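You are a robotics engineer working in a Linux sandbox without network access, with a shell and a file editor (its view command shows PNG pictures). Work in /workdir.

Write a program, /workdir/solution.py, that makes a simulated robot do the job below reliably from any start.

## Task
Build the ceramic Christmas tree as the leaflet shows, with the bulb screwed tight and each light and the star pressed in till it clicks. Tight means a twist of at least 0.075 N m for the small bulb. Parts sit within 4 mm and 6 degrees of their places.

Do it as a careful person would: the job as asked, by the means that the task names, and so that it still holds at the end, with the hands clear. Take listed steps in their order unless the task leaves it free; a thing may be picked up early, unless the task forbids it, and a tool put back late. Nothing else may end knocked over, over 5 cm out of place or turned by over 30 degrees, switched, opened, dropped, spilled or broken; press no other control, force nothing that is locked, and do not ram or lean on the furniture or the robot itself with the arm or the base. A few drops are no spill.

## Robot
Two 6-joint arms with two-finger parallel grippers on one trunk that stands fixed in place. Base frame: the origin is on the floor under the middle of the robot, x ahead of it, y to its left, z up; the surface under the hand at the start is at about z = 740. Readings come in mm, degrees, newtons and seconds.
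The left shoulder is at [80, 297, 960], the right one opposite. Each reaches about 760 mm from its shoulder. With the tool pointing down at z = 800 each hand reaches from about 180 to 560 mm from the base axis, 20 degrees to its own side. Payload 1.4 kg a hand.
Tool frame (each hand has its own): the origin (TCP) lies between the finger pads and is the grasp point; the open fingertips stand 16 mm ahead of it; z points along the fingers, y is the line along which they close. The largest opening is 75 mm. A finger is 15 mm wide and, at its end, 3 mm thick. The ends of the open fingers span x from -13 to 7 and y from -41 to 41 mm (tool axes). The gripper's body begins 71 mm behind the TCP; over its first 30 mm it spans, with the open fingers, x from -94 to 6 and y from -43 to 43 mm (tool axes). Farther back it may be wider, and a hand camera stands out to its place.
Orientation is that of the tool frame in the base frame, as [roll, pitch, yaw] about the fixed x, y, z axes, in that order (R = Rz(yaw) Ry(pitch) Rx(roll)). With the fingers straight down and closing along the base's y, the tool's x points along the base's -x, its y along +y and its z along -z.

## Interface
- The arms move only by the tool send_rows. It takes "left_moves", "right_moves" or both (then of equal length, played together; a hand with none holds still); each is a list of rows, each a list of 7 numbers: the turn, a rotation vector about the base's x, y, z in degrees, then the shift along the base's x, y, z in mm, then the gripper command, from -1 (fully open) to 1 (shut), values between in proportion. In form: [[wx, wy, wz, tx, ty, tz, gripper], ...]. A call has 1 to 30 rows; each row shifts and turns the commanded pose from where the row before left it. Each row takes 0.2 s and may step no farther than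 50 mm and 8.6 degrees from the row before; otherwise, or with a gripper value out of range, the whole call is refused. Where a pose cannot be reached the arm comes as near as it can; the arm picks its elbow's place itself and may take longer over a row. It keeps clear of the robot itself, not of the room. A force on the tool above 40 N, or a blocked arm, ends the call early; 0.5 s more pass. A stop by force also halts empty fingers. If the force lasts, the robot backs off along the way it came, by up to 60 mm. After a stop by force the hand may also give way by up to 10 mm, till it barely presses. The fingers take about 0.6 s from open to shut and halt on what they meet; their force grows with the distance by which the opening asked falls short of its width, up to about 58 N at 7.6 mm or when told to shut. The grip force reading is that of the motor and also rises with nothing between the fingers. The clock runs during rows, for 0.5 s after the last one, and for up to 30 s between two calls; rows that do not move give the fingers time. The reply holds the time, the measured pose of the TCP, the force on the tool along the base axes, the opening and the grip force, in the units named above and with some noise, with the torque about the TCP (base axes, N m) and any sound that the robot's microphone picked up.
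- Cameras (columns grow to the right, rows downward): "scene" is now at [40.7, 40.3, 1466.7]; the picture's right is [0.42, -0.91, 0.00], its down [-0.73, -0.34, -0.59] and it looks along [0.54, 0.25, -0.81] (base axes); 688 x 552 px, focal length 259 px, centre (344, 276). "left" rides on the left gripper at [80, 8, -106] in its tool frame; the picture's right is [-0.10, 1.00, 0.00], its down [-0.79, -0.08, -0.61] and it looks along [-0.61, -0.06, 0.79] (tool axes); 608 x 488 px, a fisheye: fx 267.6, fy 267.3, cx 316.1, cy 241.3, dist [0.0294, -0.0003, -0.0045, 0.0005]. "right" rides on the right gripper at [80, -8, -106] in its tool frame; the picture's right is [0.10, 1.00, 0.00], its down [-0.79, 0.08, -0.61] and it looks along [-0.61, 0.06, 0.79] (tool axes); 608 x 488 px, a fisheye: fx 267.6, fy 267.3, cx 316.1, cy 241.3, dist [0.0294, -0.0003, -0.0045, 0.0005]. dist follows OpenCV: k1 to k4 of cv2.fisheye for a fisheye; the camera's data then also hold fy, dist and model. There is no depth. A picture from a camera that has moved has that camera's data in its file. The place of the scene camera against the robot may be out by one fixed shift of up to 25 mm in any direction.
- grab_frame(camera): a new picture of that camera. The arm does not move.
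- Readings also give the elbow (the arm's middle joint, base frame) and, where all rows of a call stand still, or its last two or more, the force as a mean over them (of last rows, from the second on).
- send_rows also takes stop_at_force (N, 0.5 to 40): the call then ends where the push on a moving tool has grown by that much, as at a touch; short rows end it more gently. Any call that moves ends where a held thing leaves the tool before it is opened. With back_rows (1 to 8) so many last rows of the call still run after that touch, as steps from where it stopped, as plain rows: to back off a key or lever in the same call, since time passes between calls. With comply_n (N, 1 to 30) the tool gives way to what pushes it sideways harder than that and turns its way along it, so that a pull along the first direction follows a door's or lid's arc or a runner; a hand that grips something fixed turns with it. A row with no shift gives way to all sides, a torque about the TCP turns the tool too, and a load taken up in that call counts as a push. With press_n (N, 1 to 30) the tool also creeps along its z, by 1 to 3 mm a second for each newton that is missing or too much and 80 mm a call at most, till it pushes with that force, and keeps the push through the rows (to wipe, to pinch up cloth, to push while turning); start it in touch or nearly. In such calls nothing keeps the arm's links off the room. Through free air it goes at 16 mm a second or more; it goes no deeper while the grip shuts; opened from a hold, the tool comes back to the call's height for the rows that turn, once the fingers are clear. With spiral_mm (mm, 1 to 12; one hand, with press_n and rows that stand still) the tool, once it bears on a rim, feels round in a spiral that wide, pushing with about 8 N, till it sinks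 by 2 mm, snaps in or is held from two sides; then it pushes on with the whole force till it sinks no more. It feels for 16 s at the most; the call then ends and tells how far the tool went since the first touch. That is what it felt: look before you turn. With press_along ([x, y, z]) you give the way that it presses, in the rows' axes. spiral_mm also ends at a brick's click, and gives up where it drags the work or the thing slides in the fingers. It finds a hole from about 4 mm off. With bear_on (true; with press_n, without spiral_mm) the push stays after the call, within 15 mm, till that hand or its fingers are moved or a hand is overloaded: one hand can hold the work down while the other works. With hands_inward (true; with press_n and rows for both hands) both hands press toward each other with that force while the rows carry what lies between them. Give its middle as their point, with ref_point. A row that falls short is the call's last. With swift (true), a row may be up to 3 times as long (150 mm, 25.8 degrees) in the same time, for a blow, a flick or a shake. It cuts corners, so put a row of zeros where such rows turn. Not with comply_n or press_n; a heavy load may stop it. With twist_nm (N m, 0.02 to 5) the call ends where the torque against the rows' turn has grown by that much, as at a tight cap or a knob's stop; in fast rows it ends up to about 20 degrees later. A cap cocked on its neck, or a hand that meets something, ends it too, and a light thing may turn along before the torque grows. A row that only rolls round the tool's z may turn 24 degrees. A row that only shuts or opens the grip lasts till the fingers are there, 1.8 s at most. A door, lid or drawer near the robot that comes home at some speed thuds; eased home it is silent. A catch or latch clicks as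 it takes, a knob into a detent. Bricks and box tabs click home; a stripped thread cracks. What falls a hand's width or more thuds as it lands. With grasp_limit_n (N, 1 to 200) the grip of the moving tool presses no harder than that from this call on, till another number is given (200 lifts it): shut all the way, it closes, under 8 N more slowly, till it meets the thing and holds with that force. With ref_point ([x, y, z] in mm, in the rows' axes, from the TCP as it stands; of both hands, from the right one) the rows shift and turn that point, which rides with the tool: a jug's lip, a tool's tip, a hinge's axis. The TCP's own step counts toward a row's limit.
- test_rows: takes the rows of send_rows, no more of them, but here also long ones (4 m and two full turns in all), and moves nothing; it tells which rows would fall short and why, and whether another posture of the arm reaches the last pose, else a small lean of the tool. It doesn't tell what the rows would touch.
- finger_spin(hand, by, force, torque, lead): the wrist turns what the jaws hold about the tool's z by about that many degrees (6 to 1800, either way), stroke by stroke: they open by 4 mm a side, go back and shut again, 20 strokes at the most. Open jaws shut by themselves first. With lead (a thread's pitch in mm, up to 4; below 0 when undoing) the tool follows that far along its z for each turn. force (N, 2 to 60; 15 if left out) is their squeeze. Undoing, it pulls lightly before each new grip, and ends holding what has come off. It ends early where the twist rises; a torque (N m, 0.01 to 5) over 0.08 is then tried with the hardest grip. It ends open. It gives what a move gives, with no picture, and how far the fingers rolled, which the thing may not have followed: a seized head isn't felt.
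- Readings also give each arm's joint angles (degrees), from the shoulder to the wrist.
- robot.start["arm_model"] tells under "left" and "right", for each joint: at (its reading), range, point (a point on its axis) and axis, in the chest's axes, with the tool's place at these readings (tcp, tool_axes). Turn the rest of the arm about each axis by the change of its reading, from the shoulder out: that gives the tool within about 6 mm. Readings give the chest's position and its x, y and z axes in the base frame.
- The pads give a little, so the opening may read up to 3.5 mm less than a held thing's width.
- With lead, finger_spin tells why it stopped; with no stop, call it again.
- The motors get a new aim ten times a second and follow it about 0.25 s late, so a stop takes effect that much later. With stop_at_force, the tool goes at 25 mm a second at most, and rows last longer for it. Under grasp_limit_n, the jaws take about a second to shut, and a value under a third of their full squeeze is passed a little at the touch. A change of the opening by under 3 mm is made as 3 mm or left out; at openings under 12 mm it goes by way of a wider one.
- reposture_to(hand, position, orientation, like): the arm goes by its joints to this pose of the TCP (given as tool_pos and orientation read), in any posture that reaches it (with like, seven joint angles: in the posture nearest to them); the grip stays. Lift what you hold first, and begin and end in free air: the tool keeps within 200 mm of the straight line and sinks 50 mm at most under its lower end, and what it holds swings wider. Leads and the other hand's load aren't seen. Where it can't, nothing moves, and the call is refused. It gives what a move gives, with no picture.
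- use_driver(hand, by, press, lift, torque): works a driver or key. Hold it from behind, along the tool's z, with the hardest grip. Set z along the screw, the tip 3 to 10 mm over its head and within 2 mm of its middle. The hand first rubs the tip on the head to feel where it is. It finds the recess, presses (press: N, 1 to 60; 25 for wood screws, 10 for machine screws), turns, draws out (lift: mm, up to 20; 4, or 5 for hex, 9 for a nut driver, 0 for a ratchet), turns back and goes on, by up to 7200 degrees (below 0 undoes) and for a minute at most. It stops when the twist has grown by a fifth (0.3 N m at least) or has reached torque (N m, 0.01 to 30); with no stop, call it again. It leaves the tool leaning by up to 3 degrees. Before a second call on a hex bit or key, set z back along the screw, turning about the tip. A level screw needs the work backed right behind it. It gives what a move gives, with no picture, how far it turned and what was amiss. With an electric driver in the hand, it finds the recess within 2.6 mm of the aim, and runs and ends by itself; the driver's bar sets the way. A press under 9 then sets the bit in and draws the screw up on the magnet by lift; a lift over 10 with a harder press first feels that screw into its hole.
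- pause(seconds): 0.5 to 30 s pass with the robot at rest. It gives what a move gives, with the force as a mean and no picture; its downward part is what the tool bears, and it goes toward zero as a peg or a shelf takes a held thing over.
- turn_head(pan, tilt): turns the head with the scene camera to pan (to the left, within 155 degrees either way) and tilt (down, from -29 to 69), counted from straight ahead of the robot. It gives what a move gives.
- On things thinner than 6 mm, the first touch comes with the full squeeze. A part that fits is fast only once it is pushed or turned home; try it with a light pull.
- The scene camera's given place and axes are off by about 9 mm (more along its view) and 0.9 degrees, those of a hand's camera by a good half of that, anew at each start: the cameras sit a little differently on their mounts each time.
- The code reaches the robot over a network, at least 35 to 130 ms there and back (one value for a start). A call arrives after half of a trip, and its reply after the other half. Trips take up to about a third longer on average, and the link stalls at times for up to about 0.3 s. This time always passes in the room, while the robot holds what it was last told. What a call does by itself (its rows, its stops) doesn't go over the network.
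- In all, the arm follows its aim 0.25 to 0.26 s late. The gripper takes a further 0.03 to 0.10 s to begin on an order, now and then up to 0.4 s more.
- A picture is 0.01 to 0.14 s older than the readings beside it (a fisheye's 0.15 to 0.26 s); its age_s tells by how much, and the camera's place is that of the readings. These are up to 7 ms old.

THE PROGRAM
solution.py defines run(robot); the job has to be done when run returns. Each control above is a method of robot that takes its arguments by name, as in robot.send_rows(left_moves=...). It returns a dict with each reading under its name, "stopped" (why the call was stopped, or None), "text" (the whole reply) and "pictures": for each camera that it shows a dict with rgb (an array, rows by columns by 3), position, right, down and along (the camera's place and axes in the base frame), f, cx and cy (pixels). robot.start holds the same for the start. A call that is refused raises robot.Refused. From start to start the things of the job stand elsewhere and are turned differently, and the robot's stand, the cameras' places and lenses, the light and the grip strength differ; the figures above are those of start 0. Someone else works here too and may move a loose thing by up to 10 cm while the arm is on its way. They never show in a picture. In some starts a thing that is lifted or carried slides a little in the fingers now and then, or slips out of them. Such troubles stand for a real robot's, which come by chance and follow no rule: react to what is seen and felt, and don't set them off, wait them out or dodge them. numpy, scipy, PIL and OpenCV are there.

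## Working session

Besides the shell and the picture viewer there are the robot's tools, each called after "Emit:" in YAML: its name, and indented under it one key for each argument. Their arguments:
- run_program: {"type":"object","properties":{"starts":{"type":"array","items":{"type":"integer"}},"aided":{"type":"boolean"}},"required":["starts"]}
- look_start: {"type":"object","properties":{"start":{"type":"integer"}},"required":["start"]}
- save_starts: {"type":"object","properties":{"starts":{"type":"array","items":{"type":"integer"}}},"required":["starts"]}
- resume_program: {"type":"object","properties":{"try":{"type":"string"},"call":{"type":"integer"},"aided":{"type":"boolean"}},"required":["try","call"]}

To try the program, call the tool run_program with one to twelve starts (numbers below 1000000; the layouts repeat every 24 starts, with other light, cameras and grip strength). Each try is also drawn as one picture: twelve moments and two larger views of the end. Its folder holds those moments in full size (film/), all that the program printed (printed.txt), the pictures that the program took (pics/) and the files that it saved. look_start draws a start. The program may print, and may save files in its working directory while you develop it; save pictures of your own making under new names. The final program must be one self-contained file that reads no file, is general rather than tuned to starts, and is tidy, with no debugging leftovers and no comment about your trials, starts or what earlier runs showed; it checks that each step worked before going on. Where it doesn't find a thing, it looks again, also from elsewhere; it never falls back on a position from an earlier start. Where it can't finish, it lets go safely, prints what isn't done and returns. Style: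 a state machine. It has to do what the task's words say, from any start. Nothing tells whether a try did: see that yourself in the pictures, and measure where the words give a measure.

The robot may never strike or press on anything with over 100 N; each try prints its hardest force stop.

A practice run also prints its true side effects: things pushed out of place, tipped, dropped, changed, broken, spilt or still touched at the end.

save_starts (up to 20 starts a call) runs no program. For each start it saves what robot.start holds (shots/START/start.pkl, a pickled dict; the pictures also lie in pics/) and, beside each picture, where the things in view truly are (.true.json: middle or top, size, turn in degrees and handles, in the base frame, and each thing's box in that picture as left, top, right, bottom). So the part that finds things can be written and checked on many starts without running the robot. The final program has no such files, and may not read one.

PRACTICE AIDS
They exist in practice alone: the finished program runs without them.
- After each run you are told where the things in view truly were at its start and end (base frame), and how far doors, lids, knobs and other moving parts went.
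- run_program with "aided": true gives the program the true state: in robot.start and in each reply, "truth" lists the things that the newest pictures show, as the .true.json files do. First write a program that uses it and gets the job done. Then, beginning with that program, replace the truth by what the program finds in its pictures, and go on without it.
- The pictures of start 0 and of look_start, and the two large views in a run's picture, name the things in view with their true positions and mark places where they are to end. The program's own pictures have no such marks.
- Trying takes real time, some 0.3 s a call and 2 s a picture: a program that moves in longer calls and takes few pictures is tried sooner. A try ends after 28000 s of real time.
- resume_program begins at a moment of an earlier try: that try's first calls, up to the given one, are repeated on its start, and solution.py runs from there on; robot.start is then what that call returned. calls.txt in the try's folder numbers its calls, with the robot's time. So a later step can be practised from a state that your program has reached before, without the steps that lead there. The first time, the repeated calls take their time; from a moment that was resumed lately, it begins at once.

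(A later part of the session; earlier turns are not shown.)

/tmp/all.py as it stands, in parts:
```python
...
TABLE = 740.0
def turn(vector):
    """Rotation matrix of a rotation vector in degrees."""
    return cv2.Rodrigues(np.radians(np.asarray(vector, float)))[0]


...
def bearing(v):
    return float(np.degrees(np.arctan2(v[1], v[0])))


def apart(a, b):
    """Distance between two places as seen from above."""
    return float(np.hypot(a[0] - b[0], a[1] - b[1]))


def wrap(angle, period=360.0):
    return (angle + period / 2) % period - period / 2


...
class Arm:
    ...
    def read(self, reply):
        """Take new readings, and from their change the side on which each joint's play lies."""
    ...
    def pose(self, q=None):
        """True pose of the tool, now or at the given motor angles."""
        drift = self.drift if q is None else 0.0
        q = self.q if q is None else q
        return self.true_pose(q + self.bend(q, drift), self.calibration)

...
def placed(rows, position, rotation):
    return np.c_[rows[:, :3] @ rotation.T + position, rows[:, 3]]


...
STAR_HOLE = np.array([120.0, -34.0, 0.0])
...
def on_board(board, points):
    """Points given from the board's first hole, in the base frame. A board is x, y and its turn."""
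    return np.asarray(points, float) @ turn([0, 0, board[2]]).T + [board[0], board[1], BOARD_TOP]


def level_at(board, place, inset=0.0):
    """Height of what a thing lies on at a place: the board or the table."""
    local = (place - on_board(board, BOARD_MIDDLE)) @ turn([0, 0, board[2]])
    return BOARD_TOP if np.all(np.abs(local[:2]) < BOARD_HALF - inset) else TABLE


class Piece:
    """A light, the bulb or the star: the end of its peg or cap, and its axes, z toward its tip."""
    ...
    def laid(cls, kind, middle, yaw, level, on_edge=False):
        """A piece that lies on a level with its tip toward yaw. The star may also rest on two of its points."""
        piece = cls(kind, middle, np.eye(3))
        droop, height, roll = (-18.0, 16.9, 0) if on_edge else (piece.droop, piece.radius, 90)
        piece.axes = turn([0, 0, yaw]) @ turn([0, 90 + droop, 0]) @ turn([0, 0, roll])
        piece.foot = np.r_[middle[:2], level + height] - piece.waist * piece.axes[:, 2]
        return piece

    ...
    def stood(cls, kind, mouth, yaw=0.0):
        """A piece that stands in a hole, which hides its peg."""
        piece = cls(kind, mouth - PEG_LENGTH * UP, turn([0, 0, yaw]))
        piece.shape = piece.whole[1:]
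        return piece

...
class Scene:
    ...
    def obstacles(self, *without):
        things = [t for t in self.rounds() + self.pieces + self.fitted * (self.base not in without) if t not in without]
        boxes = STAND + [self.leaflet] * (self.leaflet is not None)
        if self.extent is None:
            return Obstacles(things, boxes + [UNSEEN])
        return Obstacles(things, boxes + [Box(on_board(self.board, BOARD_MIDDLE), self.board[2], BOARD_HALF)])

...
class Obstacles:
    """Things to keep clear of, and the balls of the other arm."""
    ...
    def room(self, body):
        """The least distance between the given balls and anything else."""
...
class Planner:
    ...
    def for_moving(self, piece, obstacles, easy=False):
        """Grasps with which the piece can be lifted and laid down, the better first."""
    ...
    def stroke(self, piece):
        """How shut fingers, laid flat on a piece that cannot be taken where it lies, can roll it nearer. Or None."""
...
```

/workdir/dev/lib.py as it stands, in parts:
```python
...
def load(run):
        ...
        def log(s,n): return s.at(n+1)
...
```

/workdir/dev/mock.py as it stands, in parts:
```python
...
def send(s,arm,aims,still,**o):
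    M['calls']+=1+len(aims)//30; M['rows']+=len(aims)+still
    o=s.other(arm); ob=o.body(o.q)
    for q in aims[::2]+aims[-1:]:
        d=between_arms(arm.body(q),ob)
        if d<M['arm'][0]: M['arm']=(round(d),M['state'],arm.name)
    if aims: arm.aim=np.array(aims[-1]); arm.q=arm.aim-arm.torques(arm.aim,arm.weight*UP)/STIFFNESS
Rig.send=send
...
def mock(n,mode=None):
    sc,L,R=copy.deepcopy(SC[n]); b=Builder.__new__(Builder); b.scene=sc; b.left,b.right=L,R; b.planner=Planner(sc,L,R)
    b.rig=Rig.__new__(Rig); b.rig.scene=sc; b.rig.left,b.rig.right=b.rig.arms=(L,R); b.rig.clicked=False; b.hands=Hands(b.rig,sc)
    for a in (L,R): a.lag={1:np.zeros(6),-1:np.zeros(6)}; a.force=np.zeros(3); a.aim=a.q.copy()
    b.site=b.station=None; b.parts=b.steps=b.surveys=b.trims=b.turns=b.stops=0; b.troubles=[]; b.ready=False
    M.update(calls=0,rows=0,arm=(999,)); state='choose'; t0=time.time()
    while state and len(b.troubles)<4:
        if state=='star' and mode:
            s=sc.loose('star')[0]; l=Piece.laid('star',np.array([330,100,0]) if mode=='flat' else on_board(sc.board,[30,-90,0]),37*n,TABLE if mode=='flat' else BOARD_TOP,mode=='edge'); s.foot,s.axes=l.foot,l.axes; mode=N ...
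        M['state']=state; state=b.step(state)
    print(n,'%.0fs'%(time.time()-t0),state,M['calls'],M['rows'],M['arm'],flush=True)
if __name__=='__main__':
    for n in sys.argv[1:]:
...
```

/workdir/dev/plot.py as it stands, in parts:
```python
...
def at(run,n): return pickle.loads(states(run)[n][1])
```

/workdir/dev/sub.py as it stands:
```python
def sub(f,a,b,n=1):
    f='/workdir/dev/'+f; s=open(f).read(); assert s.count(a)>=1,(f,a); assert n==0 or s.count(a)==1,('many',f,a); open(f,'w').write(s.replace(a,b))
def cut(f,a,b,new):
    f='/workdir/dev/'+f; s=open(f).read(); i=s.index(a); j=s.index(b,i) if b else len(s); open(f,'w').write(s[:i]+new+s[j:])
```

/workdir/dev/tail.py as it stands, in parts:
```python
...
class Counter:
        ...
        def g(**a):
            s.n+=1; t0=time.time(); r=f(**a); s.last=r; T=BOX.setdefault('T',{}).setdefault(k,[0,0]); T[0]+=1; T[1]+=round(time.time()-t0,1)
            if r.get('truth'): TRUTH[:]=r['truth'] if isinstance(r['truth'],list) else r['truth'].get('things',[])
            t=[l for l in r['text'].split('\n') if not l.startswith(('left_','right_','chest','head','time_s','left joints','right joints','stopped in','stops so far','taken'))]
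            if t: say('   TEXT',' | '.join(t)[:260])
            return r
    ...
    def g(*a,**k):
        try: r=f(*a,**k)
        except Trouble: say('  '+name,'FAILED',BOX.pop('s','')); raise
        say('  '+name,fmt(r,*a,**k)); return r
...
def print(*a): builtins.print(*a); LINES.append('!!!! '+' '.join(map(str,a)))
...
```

```bash
cd /workdir/dev; cat > dead.py <<'E'
from plot import *
import time
b=at('047_start'+sys.argv[1],'end'); sc=b.scene; P=b.planner
for t in sc.tiers: g=t.at(sc.base.foot); t.foot,t.filled,t.stacked=g.foot,list(g.filled),True
sc.pieces=[Piece.stood('star',on_board(sc.board,STAR_HOLE),90)]; sc.fitted=[]; sc.failures=[]; print(sc.base.foot,sc.board)
ys=np.arange(400,-201,-50); print('   ',' '.join('%4d'%y for y in ys))
for x in range(700,299,-40):
    row=[]
    for y in ys:
        s=''
        for yaw in (0,45,90,135):
            p=Piece.laid('blue',np.array([x,y,0.]),yaw,level_at(sc.board,np.array([x,y,TABLE]))); ob=sc.obstacles()
            bulk=placed(p.bulk(),p.foot,p.axes)
            if apart(p.middle,sc.base.foot)<80 or Obstacles(ob.things,ob.boxes[:3]).room(bulk+[0,0,.5,0])<-0.5 or (level_at(sc.board,p.middle,-20)!=level_at(sc.board,p.middle,0)): s+='#'; continue
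            s+='.' if any(P.for_moving(p,ob,True)) else 'h' if any(P.for_moving(p,ob)) else 's' if P.stroke(p) else 'X'
        row.append(s)
    print(x,' '.join(row),flush=True)
E
(OMP_NUM_THREADS=1 python3 dead.py 207 > /tmp/d1.txt &  OMP_NUM_THREADS=1 python3 dead.py 203 > /tmp/d2.txt; wait); cat /tmp/d1.txt /tmp/d2.txt
```

```text
[480.96 166.79 740.  ] [438.51 -34.71  -1.35]
     400  350  300  250  200  150  100   50    0  -50 -100 -150 -200
700 ..hh ..h. ..h. .hh. hhX. XXXX XXXX ssss ssss shss hhsh hhsh h.sh
660 ..h. ..h. .hh. .hh. hhh. XXh. ssss hhss hhhs hhhh h.hs ..hh ..hh
620 .... ..h. .hh. .hh. hh.. XXhh h.XX .hhs .hhh .... ...h .... ....
580 .... .... .h.. hX.. XXhX XXXX ssss ..hh #### #### #### #### ####
540 .... .... .... XhhX #### #### XXX# ...s #### .hh. .... .... ....
500 .... .... .... X##X #### #### #### h..h #### .... .... .... ....
460 .... .... .... XX## #### #### #### .... #### .... .... .... ....
420 .... .... .... hs.. #### #### X#XX .... #### .... .... .... ....
380 .... .... .... .... hsh. ..hh .... .... .... .... .... .... ....
340 .... .... .... .... .... .... .... .... .... .... .... .... ....
300 .... .... .... .... .... .... .... .... .... .... .... .... ....
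[415.98 131.9  740.  ] [346.31 -48.21  -0.83]
     400  350  300  250  200  150  100   50    0  -50 -100 -150 -200
700 #### #### #### #### #### #### #### #### #### hhss .hhh ..hh ..hh
660 #### #### #### #### #### #### #### #### ##h# ..hh ..hh ..h. ..h.
620 .... .... ..h. .... .... hh.. hh.. ..hh ..hh ...h ...h .... ....
580 .... .... .... .... .h.. hh.. h... ...h ...h .... .... .... ....
540 .... .... .... .h.. .h.. h..h sh.s ...h ...h .... .... .... ....
500 .... .... .... .... XhhX ##XX #XX# hh.h ...h #### #### #### ####
460 .... .... .... .... ###X #### #### XXXh .... hh.. #### .... ....
420 .... .... .... .... #### #### #### X### .... .... .... .... ....
380 .... .... .... .... #### #### #### X##X .... .... .... .... ....
340 .... .... .... .... hsh. #### ##XX h.hh .... .... .... .... ....
300 .... .... .... .... h... X... h... .... .... #### #### #### ####
```

```bash
cd /workdir/runs; for d in 045_* 046_* 047_*; do grep -H "left the fingers\|left the tool" $d/printed.txt | cut -c1-190 | sed 's/printed.txt://; s/the .* arm was stopped: //'; done
```

```text
045_start145/light: stopped in row 6 (right hand): the held thing left the tool; the commanded pose is now the measured one
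045_start145/light: stopped in row 7 (right hand): the held thing left the tool; the commanded pose is now the measured one
045_start145/light: stopped in row 7 (right hand): the held thing left the tool; the commanded pose is now the measured one
045_start146/stack: stopped in row 6 (left hand): the held thing left the tool; the commanded pose is now the measured one
045_start146/stack: stopped in row 6 (left hand): the held thing left the tool; the commanded pose is now the measured one
045_start146/light: stopped in row 11 (right hand): the held thing left the tool; the commanded pose is now the measured one
045_start146/light: stopped in row 14 (right hand): the held thing left the tool; the commanded pose is now the measured one
045_start146/recover: stopped in row 16 (right hand): the held thing left the tool; the commanded pose is now the measured one
045_start158/light: stopped in row 15 (right hand): the held thing left the tool; the commanded pose is now the measured one
046_start173/clear: stopped in row 15 (left hand): the held thing left the tool; the commanded pose is now the measured one
046_start173/light: stopped in row 10 (right hand): the held thing left the tool; the commanded pose is now the measured one
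046_start175/stack: stopped in row 6 (left hand): the held thing left the tool; the commanded pose is now the measured one
046_start175/light: stopped in row 8 (right hand): the held thing left the tool; the commanded pose is now the measured one
046_start178/light: stopped in row 24 (right hand): the held thing left the tool; the commanded pose is now the measured one
046_start178/light: stopped in row 4 (right hand): the held thing left the tool; the commanded pose is now the measured one
046_start178/light: stopped in row 11 (right hand): the held thing left the tool; the commanded pose is now the measured one
046_start178/light: stopped in row 11 (right hand): the held thing left the tool; the commanded pose is now the measured one
046_start178/light: stopped in row 9 (right hand): the held thing left the tool; the commanded pose is now the measured one
046_start179/light: stopped in row 2 (right hand): the held thing left the tool; the commanded pose is now the measured one
046_start184/recover: stopped in row 7 (left hand): the held thing left the tool; the commanded pose is now the measured one
046_start186/light: stopped in row 1 (left hand): the held thing left the tool; the commanded pose is now the measured one
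046_start189/light: stopped in row 4 (right hand): the held thing left the tool; the commanded pose is now the measured one
046_start189/light: stopped in row 10 (right hand): the held thing left the tool; the commanded pose is now the measured one
047_start200/shift: stopped in row 6 (left hand): the held thing left the tool; the commanded pose is now the measured one
047_start200/light: stopped in row 10 (right hand): the held thing left the tool; the commanded pose is now the measured one
047_start200/stack: stopped in row 4 (left hand): the held thing left the tool; the commanded pose is now the measured one
047_start201/light: stopped in row 6 (right hand): the held thing left the tool; the commanded pose is now the measured one
047_start207/clear: the blue light has left the fingers
```

```bash
cd /workdir/dev; cat > t.py <<'E'
from plot import *
for d in sorted(glob.glob('/workdir/runs/04[567]_start*')):
    run=os.path.basename(d); L=open(d+'/log.txt').read().split('\n')
    hits=[i for i,l in enumerate(L) if l.startswith('!!!!') and 'left the tool' in l and 'stack' not in l and 'shift' not in l]
    if not hits: continue
    try: P=pickle.load(open(d+'/log.pkl','rb'))
    except Exception as e: print(run,e); continue
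    for i in hits:
        n=int(L[i+1].split()[0]); tk=[l for l in L[:i] if ' take ' in l and 'tier' not in l][-1]; kind=tk.split()[2]
        def seen(lo,hi):
            T=[]
            for e in P['views']:
                if lo<e['n']<hi:
                    for t in e['truth']:
                        if kind in t['name'] and not any(apart(t['centre'],u['centre'])<4 for u in T): T.append(t)
            return T
        before=seen(0,n); base=[t for e in P['views'] if e['n']<n for t in e['truth'] if 'base' in t['name']][-1]['centre']
        new=[t for t in seen(n,n+32) if all(apart(t['centre'],u['centre'])>6 for u in before) and not (t['tilt']<5 and t['centre'][2]>800)]
        print(run[-3:],n,kind,tk.split('[')[1].split(']')[0],'->',[(t['centre'],t['tilt'],round(apart(t['centre'],base))) for t in new])
E
python3 t.py 2>&1 | cut -c1-200
```

```text
145 504 red 405.8 -38.4 764.2 -> [([398.0, -20.0, 765.0], 90, 228)]
145 740 yellow 404.2 -92.9 766.4 -> [([542.0, -27.0, 765.0], 89, 244)]
145 779 yellow  393.1 -205.5  745.9 -> [([489.0, -48.0, 765.0], 90, 251)]
146 704 yellow 456.3 -91.1 764.2 -> [([613.0, -148.0, 746.0], 90, 371)]
146 798 yellow 411.5 -89.8 764.2 -> [([414.0, -2.0, 765.0], 90, 201)]
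146 1223 star 521.8  27.  783.9 -> []
158 559 yellow 402.2 -94.5 764.2 -> [([586.0, -303.0, 746.0], 90, 554)]
173 88 yellow 582.9 128.8 745.9 -> [([343.0, 11.0, 765.0], 93, 217)]
173 367 red 395.4 -95.2 764.2 -> []
175 892 blue  363.4 -146.2  764.2 -> [([445.0, -244.0, 746.0], 90, 407)]
178 323 red  347.9 -143.4  764.2 -> [([347.0, 21.0, 765.0], 90, 187)]
178 476 red 349.6 -96.3 764.2 -> [([358.0, -87.0, 765.0], 90, 291)]
178 597 yellow  230.9 -115.1  745.9 -> [([-155.0, -396.0, 6.0], 90, 814)]
178 660 yellow  350.7 -139.5  764.2 -> [([611.0, -140.0, 746.0], 90, 402)]
178 760 yellow 353.  -92.6 764.2 -> [([652.0, -127.0, 746.0], 90, 414)]
179 582 yellow  369.2 -258.1  745.9 -> [([117.0, -122.0, 52.0], 90, 393)]
184 696 yellow  357.2 -101.5  764.2 -> []
186 614 yellow  360.1 -102.8  764.2 -> []
189 763 yellow  408.9 -359.2  745.9 -> [([456.0, -378.0, 746.0], 90, 491)]
189 1011 blue 416.4 -53.3 764.2 -> [([786.0, -121.0, 746.0], 90, 395)]
200 346 red  304.1 -254.6  745.9 -> [([342.0, -95.0, 746.0], 90, 302)]
201 348 red  311.1 -280.6  745.9 -> [([319.0, -236.0, 746.0], 90, 385)]
```

```bash
cd /workdir/dev; cat > t.py <<'E'
from plot import *
for d in sorted(glob.glob('/workdir/runs/04[567]_start*')):
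    run=os.path.basename(d); L=open(d+'/log.txt').read().split('\n')
    hits=[i for i,l in enumerate(L) if l.startswith('!!!!') and 'left the tool' in l and 'stack' not in l and 'shift' not in l]
    if not hits: continue
    P=pickle.load(open(d+'/log.pkl','rb'))
    for i in hits:
        n=int(L[i+1].split()[0]); tk=[l for l in L[:i] if ' take ' in l and 'tier' not in l][-1]; kind=tk.split()[2]
        def seen(lo,hi):
            T=[]
            for e in P['views']:
                if lo<e['n']<hi:
                    for t in e['truth']:
                        if kind in t['name'] and not any(apart(t['centre'],u['centre'])<4 for u in T): T.append(t)
            return T
        before=seen(0,n)
        new=[t for t in seen(n,n+32) if all(apart(t['centre'],u['centre'])>6 for u in before) and not (t['tilt']<5 and t['centre'][2]>800)]
        if not new or n not in P['states']: continue
        b=pickle.loads(P['states'][n][1]); a=b.right if 'right hand' in L[i] else b.left; p,R=a.pose(); yaw=bearing(R[:,1])-90
        dd=(np.array(new[0]['centre'])-p)@turn([0,0,yaw]); z=R[:,2]@turn([0,0,yaw])
        print(run[-3:],n,L[i].split('row')[1][:3],'hand',p.round(),'yaw',round(wrap(yaw)),'pitch',round(np.degrees(np.arctan2(z[0],-z[2]))),'flew',dd.round(),'gap',a.gap)
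E
python3 t.py 2>&1 | cut -c1-200; grep -n -B6 -A6 "left the tool" ../runs/047_start201/log.txt | cut -c1-250 | head -30; grep -n "^ *34[6-9]" ../runs/047_start201/calls.txt | cut -c1-200
```

```text
145 504  6  hand [414. -41. 820.] yaw -54 pitch -36 flew [-26.  -0. -55.] gap 0.0
145 740  7  hand [ 459. -131.  939.] yaw 23 pitch 41 flew [ 117.   63. -174.] gap 0.0
145 779  7  hand [ 471. -126.  932.] yaw 23 pitch 49 flew [  46.   65. -167.] gap 0.0
146 704  11 hand [ 509. -146.  932.] yaw 19 pitch 46 flew [  97.  -37. -186.] gap 0.0
146 798  14 hand [401.   4. 841.] yaw 16 pitch 23 flew [ 11.  -9. -76.] gap 0.0
158 559  15 hand [ 421. -316.  970.] yaw -3 pitch 30 flew [ 164.   21. -224.] gap 0.0
173 88  15 hand [346.  -8. 821.] yaw -45 pitch 25 flew [-15.  11. -56.] gap 0.0
175 892  8  hand [ 457. -202.  968.] yaw 14 pitch 45 flew [ -22.  -37. -222.] gap 0.0
178 323  24 hand [330.  20. 828.] yaw 41 pitch 41 flew [ 14. -10. -63.] gap 0.0
178 476  4  hand [346. -92. 860.] yaw -49 pitch -32 flew [  4.  13. -95.] gap 0.0
178 597  11 hand [279. -72. 870.] yaw 8 pitch 6 flew [-476. -257. -864.] gap 0.0
178 660  11 hand [ 471. -134.  938.] yaw 21 pitch 40 flew [ 129.  -56. -192.] gap 0.0
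178 760  9  hand [ 438. -203.  948.] yaw 15 pitch 38 flew [ 226.   19. -202.] gap 0.0
179 582  2  hand [ 266. -443. 1010.] yaw -35 pitch 15 flew [-306.  178. -958.] gap 0.0
189 763  4  hand [ 404. -330.  807.] yaw -16 pitch 8 flew [ 64. -32. -61.] gap 0.0
189 1011  10 hand [ 492. -154.  958.] yaw 13 pitch 48 flew [ 294.  -33. -212.] gap 0.0
200 346  10 hand [346. -77. 802.] yaw -74 pitch -35 flew [ 17.  -9. -56.] gap 0.0
201 348  6  hand [ 327. -229.  840.] yaw 92 pitch -16 flew [ -6.   8. -94.] gap 0.0
215- 343   again red light True [ 310.8 -279.8  745.9] d [-0.3  0.8  0. ] yaw 104.2 -0.5 [([319.0, -276.0, 746.0], 105.0, 90, [740.0, 752.0])]
216- 344   jaws r 28.7 -> 28.3 (0 N) F [ 0.  -0.3 -0.1]
217- 345   descend r at [ 309.1 -273.3  757.2] err [-1.  -0.6  0.6] F [-1.4  0.7  4.5]
218- 346   jaws r 0 -> 10.4 (60 N) F [-0.9  0.6  1.8]
219- 347   lift r gap 10.4 F [-0.3 -0.2 -0.4]
220- 348    TEXT heard: thud
221:!!!! light: the right arm was stopped: stopped in row 6 (right hand): the held thing left the tool; the commanded pose is now the measured one
222- 348 == recover t 773.3 real 1181
223- 349   jaws r 30 -> 29.9 (0 N) F [-0.5 -0.4  0. ]
224- 351   drive l [0. 0. 0.] 0 at [466.7 111.2 845.3] F [-2.6  2.1 -4.5] [([469.0, 118.0, 811.0], -143.0, 0, [775.0, 848.0])]
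225- 352   jaws l 75 -> 74.9 (0 N) F [ 2.  -0.8 -0.9]
226- 355   reset r [ 0.1 -0.1 -0.2  0.4 -0.3  0.9]
227- 357   reset l [-0.4  0.2  0.   0.9 -1.3 -1.3]
346:346 769.0 s send_rows
347:347 770.8 s send_rows
348:348 773.3 s send_rows
349:349 774.3 s send_rows
```

```bash
cd /workdir/dev; cat > e.py <<'E'
from sub import *
sub('mock.py',"""    if aims: arm.aim""","""    if isinstance(arm.held,Piece) and len(aims)>6:
        P=np.array([arm.pose(q)[0] for q in aims]); M.setdefault('carry',[]).append((arm.held.kind,arm.name,M['state'],len(aims),round(P[:,2].max()),round(P[:,2].mean()),round(P[-1,2]),round(P[:,0].min())))
    if aims: arm.aim""")
sub('mock.py',"""M['arm'],flush=True)""","""M['arm'],flush=True)
    C=M.pop('carry',[]); print('   carries',len(C),'rows',sum(c[3] for c in C),'rows>880',sum(c[3] for c in C if c[5]>880),'high:',[c for c in C if c[4]>max(c[6]+25,860) or c[7]<215],flush=True)""")
E
python3 e.py; (OMP_NUM_THREADS=1 python3 mock.py 0 8 15 20 > /tmp/d1.txt &  OMP_NUM_THREADS=1 python3 mock.py 10 11 21 23 > /tmp/d2.txt; wait); cat /tmp/d1.txt /tmp/d2.txt
```

```text
The tree is built.
0 39s None 680 4408 (-2, 'light', 'right')
   carries 47 rows 748 rows>880 56 high: [('yellow', 'left', 'clear', 16, 872, 838, 822, 408), ('bulb', 'right', 'set_bulb', 30, 932, 869, 839, 392), ('red', 'right', 'light', 32, 932, 852, 844, 288), ('red', 'right', 'light', 21, 886, 839, 846, 338), ('red', 'right', 'light', 23, 882, 840, 842, 328), ('red', 'right', 'light', 23, 882, 840, 842, 328), ('red', 'right', 'light', 23, 882, 840, 842, 328), ('red', 'right', 'light', 21, 886, 839, 846, 338), ('yellow', 'right', 'light', 22, 939, 856, 899, 270), ('yellow', 'left', 'present', 13, 862, 840, 822, 322)]
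The tree is built.
8 41s None 672 4467 (-2, 'light', 'right')
   carries 44 rows 836 rows>880 146 high: [('bulb', 'right', 'set_bulb', 30, 949, 864, 839, 392), ('red', 'right', 'light', 41, 931, 850, 845, 287), ('red', 'right', 'light', 25, 884, 846, 844, 366), ('red', 'right', 'light', 25, 885, 848, 845, 366), ('red', 'right', 'light', 25, 884, 846, 844, 366), ('red', 'right', 'light', 25, 885, 848, 845, 366), ('yellow', 'left', 'present', 19, 865, 852, 822, 353), ('blue', 'left', 'present', 24, 861, 824, 821, 372), ('blue', 'left', 'present', 38, 1049, 958, 819, 352)]
The tree is built.
15 38s None 753 5083 (-2, 'light', 'right')
   carries 51 rows 983 rows>880 128 high: [('blue', 'left', 'clear', 13, 869, 850, 819, 480), ('yellow', 'right', 'clear', 35, 912, 852, 821, 488), ('bulb', 'right', 'set_bulb', 32, 949, 857, 839, 389), ('red', 'right', 'light', 22, 892, 833, 842, 413), ('red', 'right', 'light', 22, 892, 833, 842, 413), ('red', 'right', 'light', 22, 892, 833, 842, 413), ('red', 'right', 'light', 22, 892, 833, 842, 413), ('red', 'right', 'light', 22, 892, 833, 842, 413), ('blue', 'right', 'present', 50, 911, 840, 820, 427)]
set_bulb: the hand with the bulb is in the other's way
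The tree is built.
20 46s None 699 4798 (-2, 'light', 'right')
   carries 49 rows 845 rows>880 17 high: [('bulb', 'right', 'recover', 27, 871, 830, 821, 304), ('bulb', 'right', 'set_bulb', 24, 879, 845, 839, 352), ('red', 'right', 'light', 22, 885, 851, 845, 338), ('red', 'right', 'light', 26, 952, 871, 842, 302), ('red', 'left', 'present', 14, 872, 853, 822, 343), ('red', 'right', 'light', 22, 885, 850, 845, 339), ('red', 'right', 'light', 25, 885, 849, 845, 345), ('red', 'right', 'light', 25, 885, 849, 845, 345), ('red', 'right', 'light', 22, 885, 850, 845, 339), ('yellow', 'right', 'present', 22, 951, 877, 821, 316), ('blue', 'left', 'present', 18, 952, 874, 822, 333)]
The tree is built.
10 47s None 653 4388 (-2, 'light', 'right')
   carries 41 rows 741 rows>880 108 high: [('bulb', 'right', 'set_bulb', 24, 879, 845, 839, 355), ('red', 'right', 'light', 27, 870, 835, 844, 341), ('red', 'right', 'light', 20, 883, 830, 843, 307), ('red', 'left', 'present', 17, 872, 838, 822, 349), ('red', 'right', 'light', 27, 870, 835, 844, 341), ('red', 'right', 'light', 20, 885, 834, 845, 308), ('red', 'left', 'present', 14, 872, 847, 822, 348), ('red', 'right', 'light', 29, 870, 836, 844, 341), ('yellow', 'right', 'light', 29, 939, 910, 899, 252), ('yellow', 'right', 'light', 25, 940, 896, 900, 223), ('yellow', 'left', 'present', 15, 872, 839, 822, 349), ('yellow', 'right', 'present', 28, 870, 846, 820, 346), ('blue', 'left', 'present', 19, 872, 855, 822, 348)]
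The tree is built.
11 49s None 642 4217 (-2, 'light', 'right')
   carries 45 rows 868 rows>880 113 high: [('blue', 'left', 'clear', 20, 862, 834, 822, 323), ('bulb', 'right', 'set_bulb', 25, 880, 842, 840, 359), ('red', 'right', 'light', 31, 912, 859, 842, 286), ('red', 'left', 'present', 23, 932, 866, 822, 279), ('red', 'right', 'light', 25, 895, 835, 845, 337), ('red', 'right', 'light', 25, 895, 835, 845, 337), ('red', 'right', 'light', 25, 895, 835, 845, 337), ('red', 'left', 'present', 12, 872, 840, 822, 354), ('red', 'right', 'light', 20, 895, 843, 845, 339), ('red', 'right', 'present', 21, 872, 843, 822, 354), ('red', 'right', 'light', 25, 895, 835, 845, 337), ('yellow', 'right', 'present', 38, 911, 840, 820, 352)]
The tree is built.
21 41s None 661 4358 (-2, 'light', 'right')
   carries 46 rows 857 rows>880 147 high: [('yellow', 'left', 'clear', 18, 871, 854, 821, 404), ('bulb', 'right', 'set_bulb', 30, 879, 829, 839, 415), ('red', 'right', 'light', 22, 892, 829, 842, 306), ('red', 'left', 'present', 18, 881, 863, 822, 328), ('red', 'right', 'light', 21, 892, 827, 842, 318), ('blue', 'left', 'present', 25, 932, 872, 822, 282), ('blue', 'left', 'present', 34, 1050, 934, 820, 351)]
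The tree is built.
23 32s None 669 4363 (-2, 'light', 'right')
   carries 49 rows 835 rows>880 111 high: [('yellow', 'left', 'clear', 18, 871, 855, 821, 405), ('blue', 'left', 'clear', 13, 871, 838, 821, 453), ('blue', 'left', 'clear', 22, 866, 844, 801, 297), ('bulb', 'right', 'set_bulb', 29, 950, 856, 840, 306), ('red', 'right', 'light', 22, 885, 840, 845, 365), ('red', 'right', 'light', 20, 892, 838, 842, 313), ('red', 'right', 'light', 20, 883, 838, 843, 365), ('red', 'right', 'light', 22, 885, 840, 845, 365), ('red', 'right', 'light', 21, 892, 834, 842, 405), ('red', 'right', 'light', 22, 892, 833, 842, 405)]
```

```bash
cd /workdir/dev; wc -l src/*.py; cat build.sh; cat d.sh; ls /workdir/runs | tail -15
```

```text
    76 src/10_geometry.py
   180 src/20_arm.py
    94 src/25_view.py
   130 src/27_outline.py
   256 src/28_things.py
   276 src/30_rig.py
   164 src/40_calibrate.py
   326 src/50_find.py
   228 src/55_plan.py
   264 src/58_hands.py
   390 src/60_builder.py
  2384 total
#!/bin/bash
# build.sh [experiment.py]
cd /workdir; cat dev/src/*.py "$@" > solution.py; python3 -m py_compile solution.py
#!/bin/bash
# d.sh [extra.py ...] : development build
cd /workdir; dev/build.sh dev/tail.py "$@"
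046_start187
046_start189
046_start191
047_start200
047_start201
047_start202
047_start203
047_start204
047_start205
047_start206
047_start207
047_start208
047_start209
047_start210
047_start211
```

```bash
cd /workdir/dev; sed -n 1,620p src/60_builder.py
```

```text
# ---------------------------------------------------------------- the job

class Builder:
    """The job as a state machine: each state does one step, checks it and names the next state."""

    def __init__(self, robot):
        self.scene = Scene()
        self.rig = Rig(robot, self.scene)
        self.left, self.right = self.rig.arms
        self.hands, self.planner = Hands(self.rig, self.scene), Planner(self.scene, self.left, self.right)
        self.site = self.station = self.socket = self.mouth = None
        self.parts = self.steps = self.surveys = self.trims = self.turns = self.stops = 0
        self.ready, self.troubles = False, []

    def step(self, state):
        """Run one state. Trouble leads to recovery, and too much of it since the last new part to giving up."""
        if self.scene.parts > self.parts:
            self.parts, self.steps, self.troubles = self.scene.parts, 0, []
        self.steps += 1
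        if self.steps > 90 or len(self.troubles) > 10:
            state = "give_up"
        try:
            return getattr(self, state)()
        except (Trouble, ValueError, cv2.error) as trouble:
            print(f"{state}: {trouble}")
            self.troubles.append(state)
            return None if state == "give_up" else "choose" if isinstance(trouble, Moved) else "recover"

    @property
    def tight(self):
        return self.stops == 3

    @property
    def skew(self):
        """Degrees by which the left hand stands otherwise when the same step has gone wrong more than once."""
        return 12 * (len(self.troubles) % 3 == 2)

    def fitted(self, kind):
        return any(piece.kind == kind for piece in self.scene.fitted)

    def calibrate(self):
        """Let each camera see the board's holes from many sides, to learn how arm and camera truly stand."""
        rig, views, middle = self.rig, [], {}
        for arm in rig.arms:
            arm.calibration = np.zeros(17)
            rig.jaws(arm, 75)
            rig.park(arm)
        for arm in rig.arms:
            for guess in ([450, 0], [450, -120], [450, 120], [330, 0], [560, 0]):
                view = rig.view(arm, [*guess, BOARD_TOP], (340, 300), pitches=(20, 35, 45))
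                middle[arm] = rough_board(view) if view else None
                if middle[arm] is not None:
                    break
            else:
                raise Trouble("the board is not to be seen")
            for q in viewpoints(arm, middle[arm], 9):
                rig.go(arm, q)
                views.append(rig.look(arm))
            rig.park(arm)
        calibration = Calibration(rig.arms, views, middle)
        overview = self.overview()
        self.scene.board = calibration.board
        views += overview
        calibration.use_lights(views, gather([light for view in views for light in lights_in(view, self.scene)]))
        self.scene.board = calibration.board
        take_stock(self.scene, overview)
        return "choose"

    def overview(self):
        """Pictures of the whole table, each time from other places."""
        rig, views = self.rig, []
        shift = np.array([(0, 0), (-40, 70), (40, -70), (-70, -40)][self.surveys % 4])
        self.surveys += 1
        for arm, row in ((self.right, (-250, 0)), (self.left, (230, 480, 700))):
            views += [rig.view(arm, [*(shift + (350, y)), TABLE], (330, 290, 400), pitches=(10, 20, 30)) for y in row]
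            views += [rig.view(arm, [*(shift + (620, y)), TABLE], (330, 360), pitches=(25, 35, 45)) for y in row[::-1]]
            rig.park(arm)
        return [view for view in views if view]

    def survey(self):
        take_stock(self.scene, self.overview())
        return "choose"

    def choose(self):
        """The next step of the leaflet."""
        tier = self.scene.top
        if tier.foot is None:
            raise Trouble("the base is not to be seen")
        if tier is self.scene.base:
            if not self.ready or apart(self.site, tier.foot) > 12:
                return "plan"
            if not self.tight:
                return "tighten" if self.fitted("bulb") else "set_bulb"
        if len(tier.filled) < tier.count:
            return "present"
        if tier is not self.scene.tiers[-1]:
            return "stack"
        return "inspect" if self.fitted("star") else "star"

    def plan(self):
        """Settle where the tree is to stand, and from which side the pieces go in."""
        choice = self.planner.site()
        if choice is None:
            raise Trouble("there is no place for the tree that both arms reach")
        self.site, self.station, self.ready = *choice, False
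        self.planner.settle(*choice)
        return "clear"

    def clear(self):
        """Lay aside the pieces that are in the base's way, or that the tree would make hard to get at."""
        scene, planner = self.scene, self.planner
        tree = [tier.at(self.site, 3) for tier in scene.tiers]
        for piece in sorted(scene.loose("bulb", *COLOURS), key=lambda piece: apart(piece.middle, self.site)):
            later = tree[:("bulb", *COLOURS).index(piece.kind)]
            for _ in range(8):
                if not (piece in planner.in_the_way(self.site) or planner.hindered(piece, later)):
                    break
                if not self.improve([piece], tree):
                    break
        self.ready = apart(self.site, scene.base.foot) < 8
        return "choose" if self.ready else "shift"

    def shift(self):
        """Bring the base to where both arms can work on it."""
        hands, base = self.hands, self.scene.base
        carry = self.planner.for_carrying(base, self.site, bearing(self.site - self.left.foot))
        if carry is None or self.planner.in_the_way(self.site):
            raise Trouble("the base cannot be brought nearer")
        hands.take(base, carry[0])
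        hands.lift(self.left, 25)
        if hands.stand(self.site, carry[1], 25) > 4:
            raise Trouble("the base does not stand flat")
        self.rig.release(self.left, 75)
        self.scene.carry_along(base)
        return "clear"

    def improve(self, pieces, later=()):
        """Move one of the pieces to a better place, or else nearer, or else make room round it. Returns if it did."""
        hands, planner = self.hands, self.planner
        for piece in pieces:
            detour = planner.detour(piece, later)
            if detour:
                hands.move(piece, *detour)
                return True
        for piece in pieces:
            stroke = planner.stroke(piece)
            if stroke:
                hands.rake(piece, stroke)
                return True
            for other in sorted(self.scene.loose("bulb", *COLOURS), key=lambda near: apart(near.middle, piece.middle)):
                detour = 0 < apart(other.middle, piece.middle) < 150 and planner.detour(other, later)
                if detour and apart(detour[1].middle, piece.middle) > 150:
                    hands.move(other, *detour)
                    return True
        return False

    def prepare(self, kind):
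        """A piece of a kind and a grasp with which the right hand can set it in; it is moved first if need be."""
        pieces = self.scene.loose(kind)
        if not pieces:
            raise Trouble(f"no loose {NAMES[kind]} is to be seen")
        for _ in range(8):
            for piece in pieces:
                grasp = self.planner.for_setting(piece, self.scene.obstacles(piece))
                if grasp:
                    return piece, grasp
            if not self.improve(pieces):
                break
        raise Trouble(f"no {NAMES[kind]} lies so that it can be taken")

    def fetch(self, piece, grasp):
        self.hands.take(piece, grasp)
        self.hands.lift(self.right)

    def pluck(self, kind, mouth):
        """Take out a piece that has been left standing loose in a mouth, and lay it down."""
        piece = Piece.stood(kind, mouth + 4 * UP, self.station)
        self.hands.take(piece, Grasp(self.right, self.station + 180, SETTING_PITCHES[kind][0], 34), look=False)
        self.scene.pieces.append(piece)
        self.empty(self.right)
        return "choose"

    def fix(self, piece, mouth):
        """Note that the piece in the right hand now stands in the tree."""
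        piece.foot, piece.axes = mouth - PEG_LENGTH * UP, self.right.pose()[1] @ self.right.held_axes
        self.scene.pieces.remove(piece)
        self.scene.fitted.append(piece)

    def set_bulb(self):
        """Stand the bulb in its socket."""
        hands, base = self.hands, self.scene.base
        if not self.scene.loose("bulb"):
            self.scene.fitted.append(Piece.stood("bulb", base.foot + 55 * UP))
            return "tighten"
        bulb, grasp = self.prepare("bulb")
        hands.watch(base.foot + base.height * UP, self.station, self.skew)
        self.fetch(bulb, grasp)
        if not find_again(hands.watch(base.foot + base.height * UP, self.station, self.skew), self.scene, base):
            raise Trouble("the base is not where it was")
        mouth = base.foot + base.height * UP
        hands.insert(mouth, self.station + 180, WELL_MARKS)
        self.fix(bulb, mouth + 8 * UP)
        self.rig.release(self.right, 40, 40)
        return "choose"

    def tighten(self):
        """Give the bulb a turn. It is tight once the twist has stopped the wrist three times in a row."""
        self.turns += 1
        self.stops = self.stops + 1 if self.hands.screw(0.1 + 0.01 * self.stops) else 0
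        if self.turns > 12 and not self.stops:
            raise Trouble("the bulb does not come tight")
        return "choose"

    def untrue(self, tier):
        """Look at the top of the tree, and if no socket points to the station, turn one there and return True."""
        if not find_again(self.rig.look(self.left), self.scene, tier):
            raise Trouble(f"the {tier.name} is not where it was")
        self.scene.carry_along(tier)
        if tier is self.scene.base or self.trims > 2:
            return False
        socket = min(range(tier.count), key=lambda k: abs(wrap(tier.yaw + 360 * k / tier.count - self.station)))
        if abs(wrap(tier.yaw + 360 * socket / tier.count - self.station)) < 2.5:
            return False
        self.trims += 1
        self.hands.swing(tier, socket, self.station)
        self.rig.release(self.left, 75)
        return True

    def stack(self):
        """Set the next tier on the tree."""
        rig, hands, arm, below, tier = self.rig, self.hands, self.left, self.scene.top, self.scene.next_tier
        if tier.foot is None:
            raise Trouble(f"the {tier.name} is not to be seen")
        carry = self.planner.for_carrying(tier, np.r_[below.foot[:2], tier.seat], self.station + 110)
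        if carry is None:
            return "draw"
        grasp, yaw = carry
        rig.jaws(arm, 75)
        if tier.level == TABLE:
            rig.hover(arm, tier.at(below.foot).grasp(yaw, grasp.pitch), 15)
            if self.untrue(below):
                return "choose"
        hands.take(tier, grasp)
        hands.lift(arm)
        if hands.stand(below.foot + (tier.seat - below.level) * UP, yaw, tier.clearance) > 6.5:
            raise Trouble(f"the {tier.name} does not go down on its seat")
        tier.stacked, tier.level, self.trims = True, tier.seat, 0
        rig.release(arm, 75)
        return "choose"

    def draw(self):
        """Bring the next tier nearer where it stands too far off for a good grasp."""
        hands, arm, tier = self.hands, self.left, self.scene.next_tier
        view = self.rig.view(arm, tier.foot, (250, 290, 330, 400))
        if not (view and find_again(view, self.scene, tier)):
            raise Trouble(f"the {tier.name} is not where it was")
        choice = self.planner.for_drawing(tier)
        if choice is None or apart(tier.foot, arm.foot) < 500:
            raise Trouble(f"the {tier.name} cannot be reached")
        grasp, yaw, place = choice
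        hands.take(tier, grasp, look=False)
        hands.lift(arm, 30)
        hands.stand(place, yaw, 30)
        self.rig.release(arm, 75)
        return "stack"

    def present(self):
        """The left hand turns the next socket to the station, holds the tier down and sees that the socket is open."""
        rig, tier = self.rig, self.scene.top
        if self.scene.loose(tier.colour):
            self.prepare(tier.colour)
        self.socket = min(set(range(tier.count)) - set(tier.filled),
                          key=lambda k: (tier.yaw + 360 * k / tier.count - self.station + 25) % 360)
        self.hands.swing(tier, self.socket, self.station, 90 + self.skew)
        for force in (9, 20):
            rig.press(self.left, force)
        expected = tier.socket(self.socket)
        mouths = open_sockets(rig.look(self.left), expected, 28)
        if not len(mouths):
            return self.pluck(tier.colour, expected)
        self.mouth = min(mouths, key=lambda mouth: apart(mouth, expected))
        return "light"

    def light(self):
        """The right hand presses a light into the open socket."""
        rig, hands, tier = self.rig, self.hands, self.scene.top
        light, grasp = self.prepare(tier.colour)
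        if self.left.held is None:
            return "present"
        self.fetch(light, grasp)
        if self.left.held is None:
            raise Trouble(f"the left hand has had to let go of the {tier.name}")
        rig.clicked = False
        try:
            hands.click(hands.insert(self.mouth, self.station + 180, SOCKET_MARKS))
        finally:
            if rig.clicked:
                tier.filled.append(self.socket)
                self.scene.pieces.remove(light)
        rig.release(self.right, 26, 25)
        rig.leave_tree(self.left)
        return "choose"

    def star(self):
        """Press the star into the top, its plane along a line of the sockets."""
        rig, hands, tier = self.rig, self.hands, self.scene.top
        mouth = tier.foot + tier.height * UP
        if not self.scene.loose("star"):
            return self.pluck("star", mouth)
        rig.jaws(self.left, 75)
        rig.hover(self.left, tier.grasp(self.station + 110, HOLDING_PITCH), 60, 45)
        if self.untrue(tier):
            return "choose"
        star, grasp = self.prepare("star")
        mouth = tier.foot + tier.height * UP
        hands.watch(mouth, self.station, self.skew)
        self.fetch(star, grasp)
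        mouth = sight(hands.watch(mouth, self.station, self.skew), *STEM_MARKS[1], mouth, 10)[0]
        hands.click(hands.insert(mouth, self.station + 180, STEM_MARKS))
        self.fix(star, mouth)
        across = abs(wrap(star.yaw - self.station, 180)) > 45
        tier.axes = turn([0, 0, self.station - 90 * across + wrap(tier.yaw - self.station, 90)])
        rig.release(self.right, self.right.gap + 24, 30)
        return "inspect"

    def inspect(self):
        """Turn the star with its tier if it has gone in across the sockets' line, and see that it stands on the top."""
        rig, hands, tier, star = self.rig, self.hands, self.scene.top, self.scene.fitted[-1]
        rig.park(self.right)
        if abs(wrap(tier.yaw - self.station)) > 5:
            hands.swing(tier, 0, self.station, 180)
            star.axes = tier.axes
            rig.release(self.left, 75)
            rig.shift(self.left, 70 * heading(self.station))
        model = Piece.stood("star", tier.foot + tier.height * UP, self.station)
        if sight(hands.watch(model.foot, self.station), star.colour, model.shape, model.foot, 10, model.axes)[1] < 0.5:
            self.scene.fitted.remove(star)
            raise Trouble("the star does not stand on the tree")
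        rig.park(self.left)
        print("The tree is built.")

    def empty(self, arm):
        """Put down what a hand holds, or let go of it where it stands, and draw the hand up."""
        hands, thing = self.hands, arm.held
        self.rig.ease(arm)
        if thing is None or arm.gap < 2 or (isinstance(thing, Tier) and thing.stacked):
            self.rig.release(arm, 75 if arm.gap > 15 else 30)
        elif isinstance(thing, Tier):
            hands.lift(arm)
            hands.stand(arm.taken_from, arm.hold.yaw, RISE)
            self.rig.release(arm, 75)
        else:
            hands.lift(arm, 20)
            choice = self.planner.place_for(thing, [arm.hold])
            if choice is None:
                raise Trouble(f"there is no place to lay the {thing.name}")
            hands.lay(arm, choice[1])

    def recover(self):
        """Empty the hands, draw both arms back and look at everything anew. If that has failed, the left goes first."""
        arms = self.rig.arms if self.troubles[-1] == "recover" and len(self.troubles) % 2 else self.rig.arms[::-1]
        for arm in arms:
            self.empty(arm)
        for arm in arms:
            self.rig.reset(arm)
        return "survey" if self.scene.extent is not None else "calibrate"

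    def give_up(self):
        """Tell what is not done, and let go."""
        scene = self.scene
        undone = ["the bulb"] * (not self.tight)
        for tier in scene.tiers:
            undone += [f"the {tier.name}"] * (not tier.stacked)
            undone += [f"{tier.count - len(tier.filled)} of the {tier.colour} lights"] * (len(tier.filled) < tier.count)
        print("Not done:", ", ".join(undone + ["the star"] * (not self.fitted("star"))) or "the last check")
        for arm in (self.right, self.left):
            try:
                self.empty(arm)
            except Trouble:
                self.hands.put_down(arm)
        for arm in self.rig.arms:
            self.rig.park(arm)


def run(robot):
    builder, state = Builder(robot), "calibrate"
    while state:
        state = builder.step(state)
```

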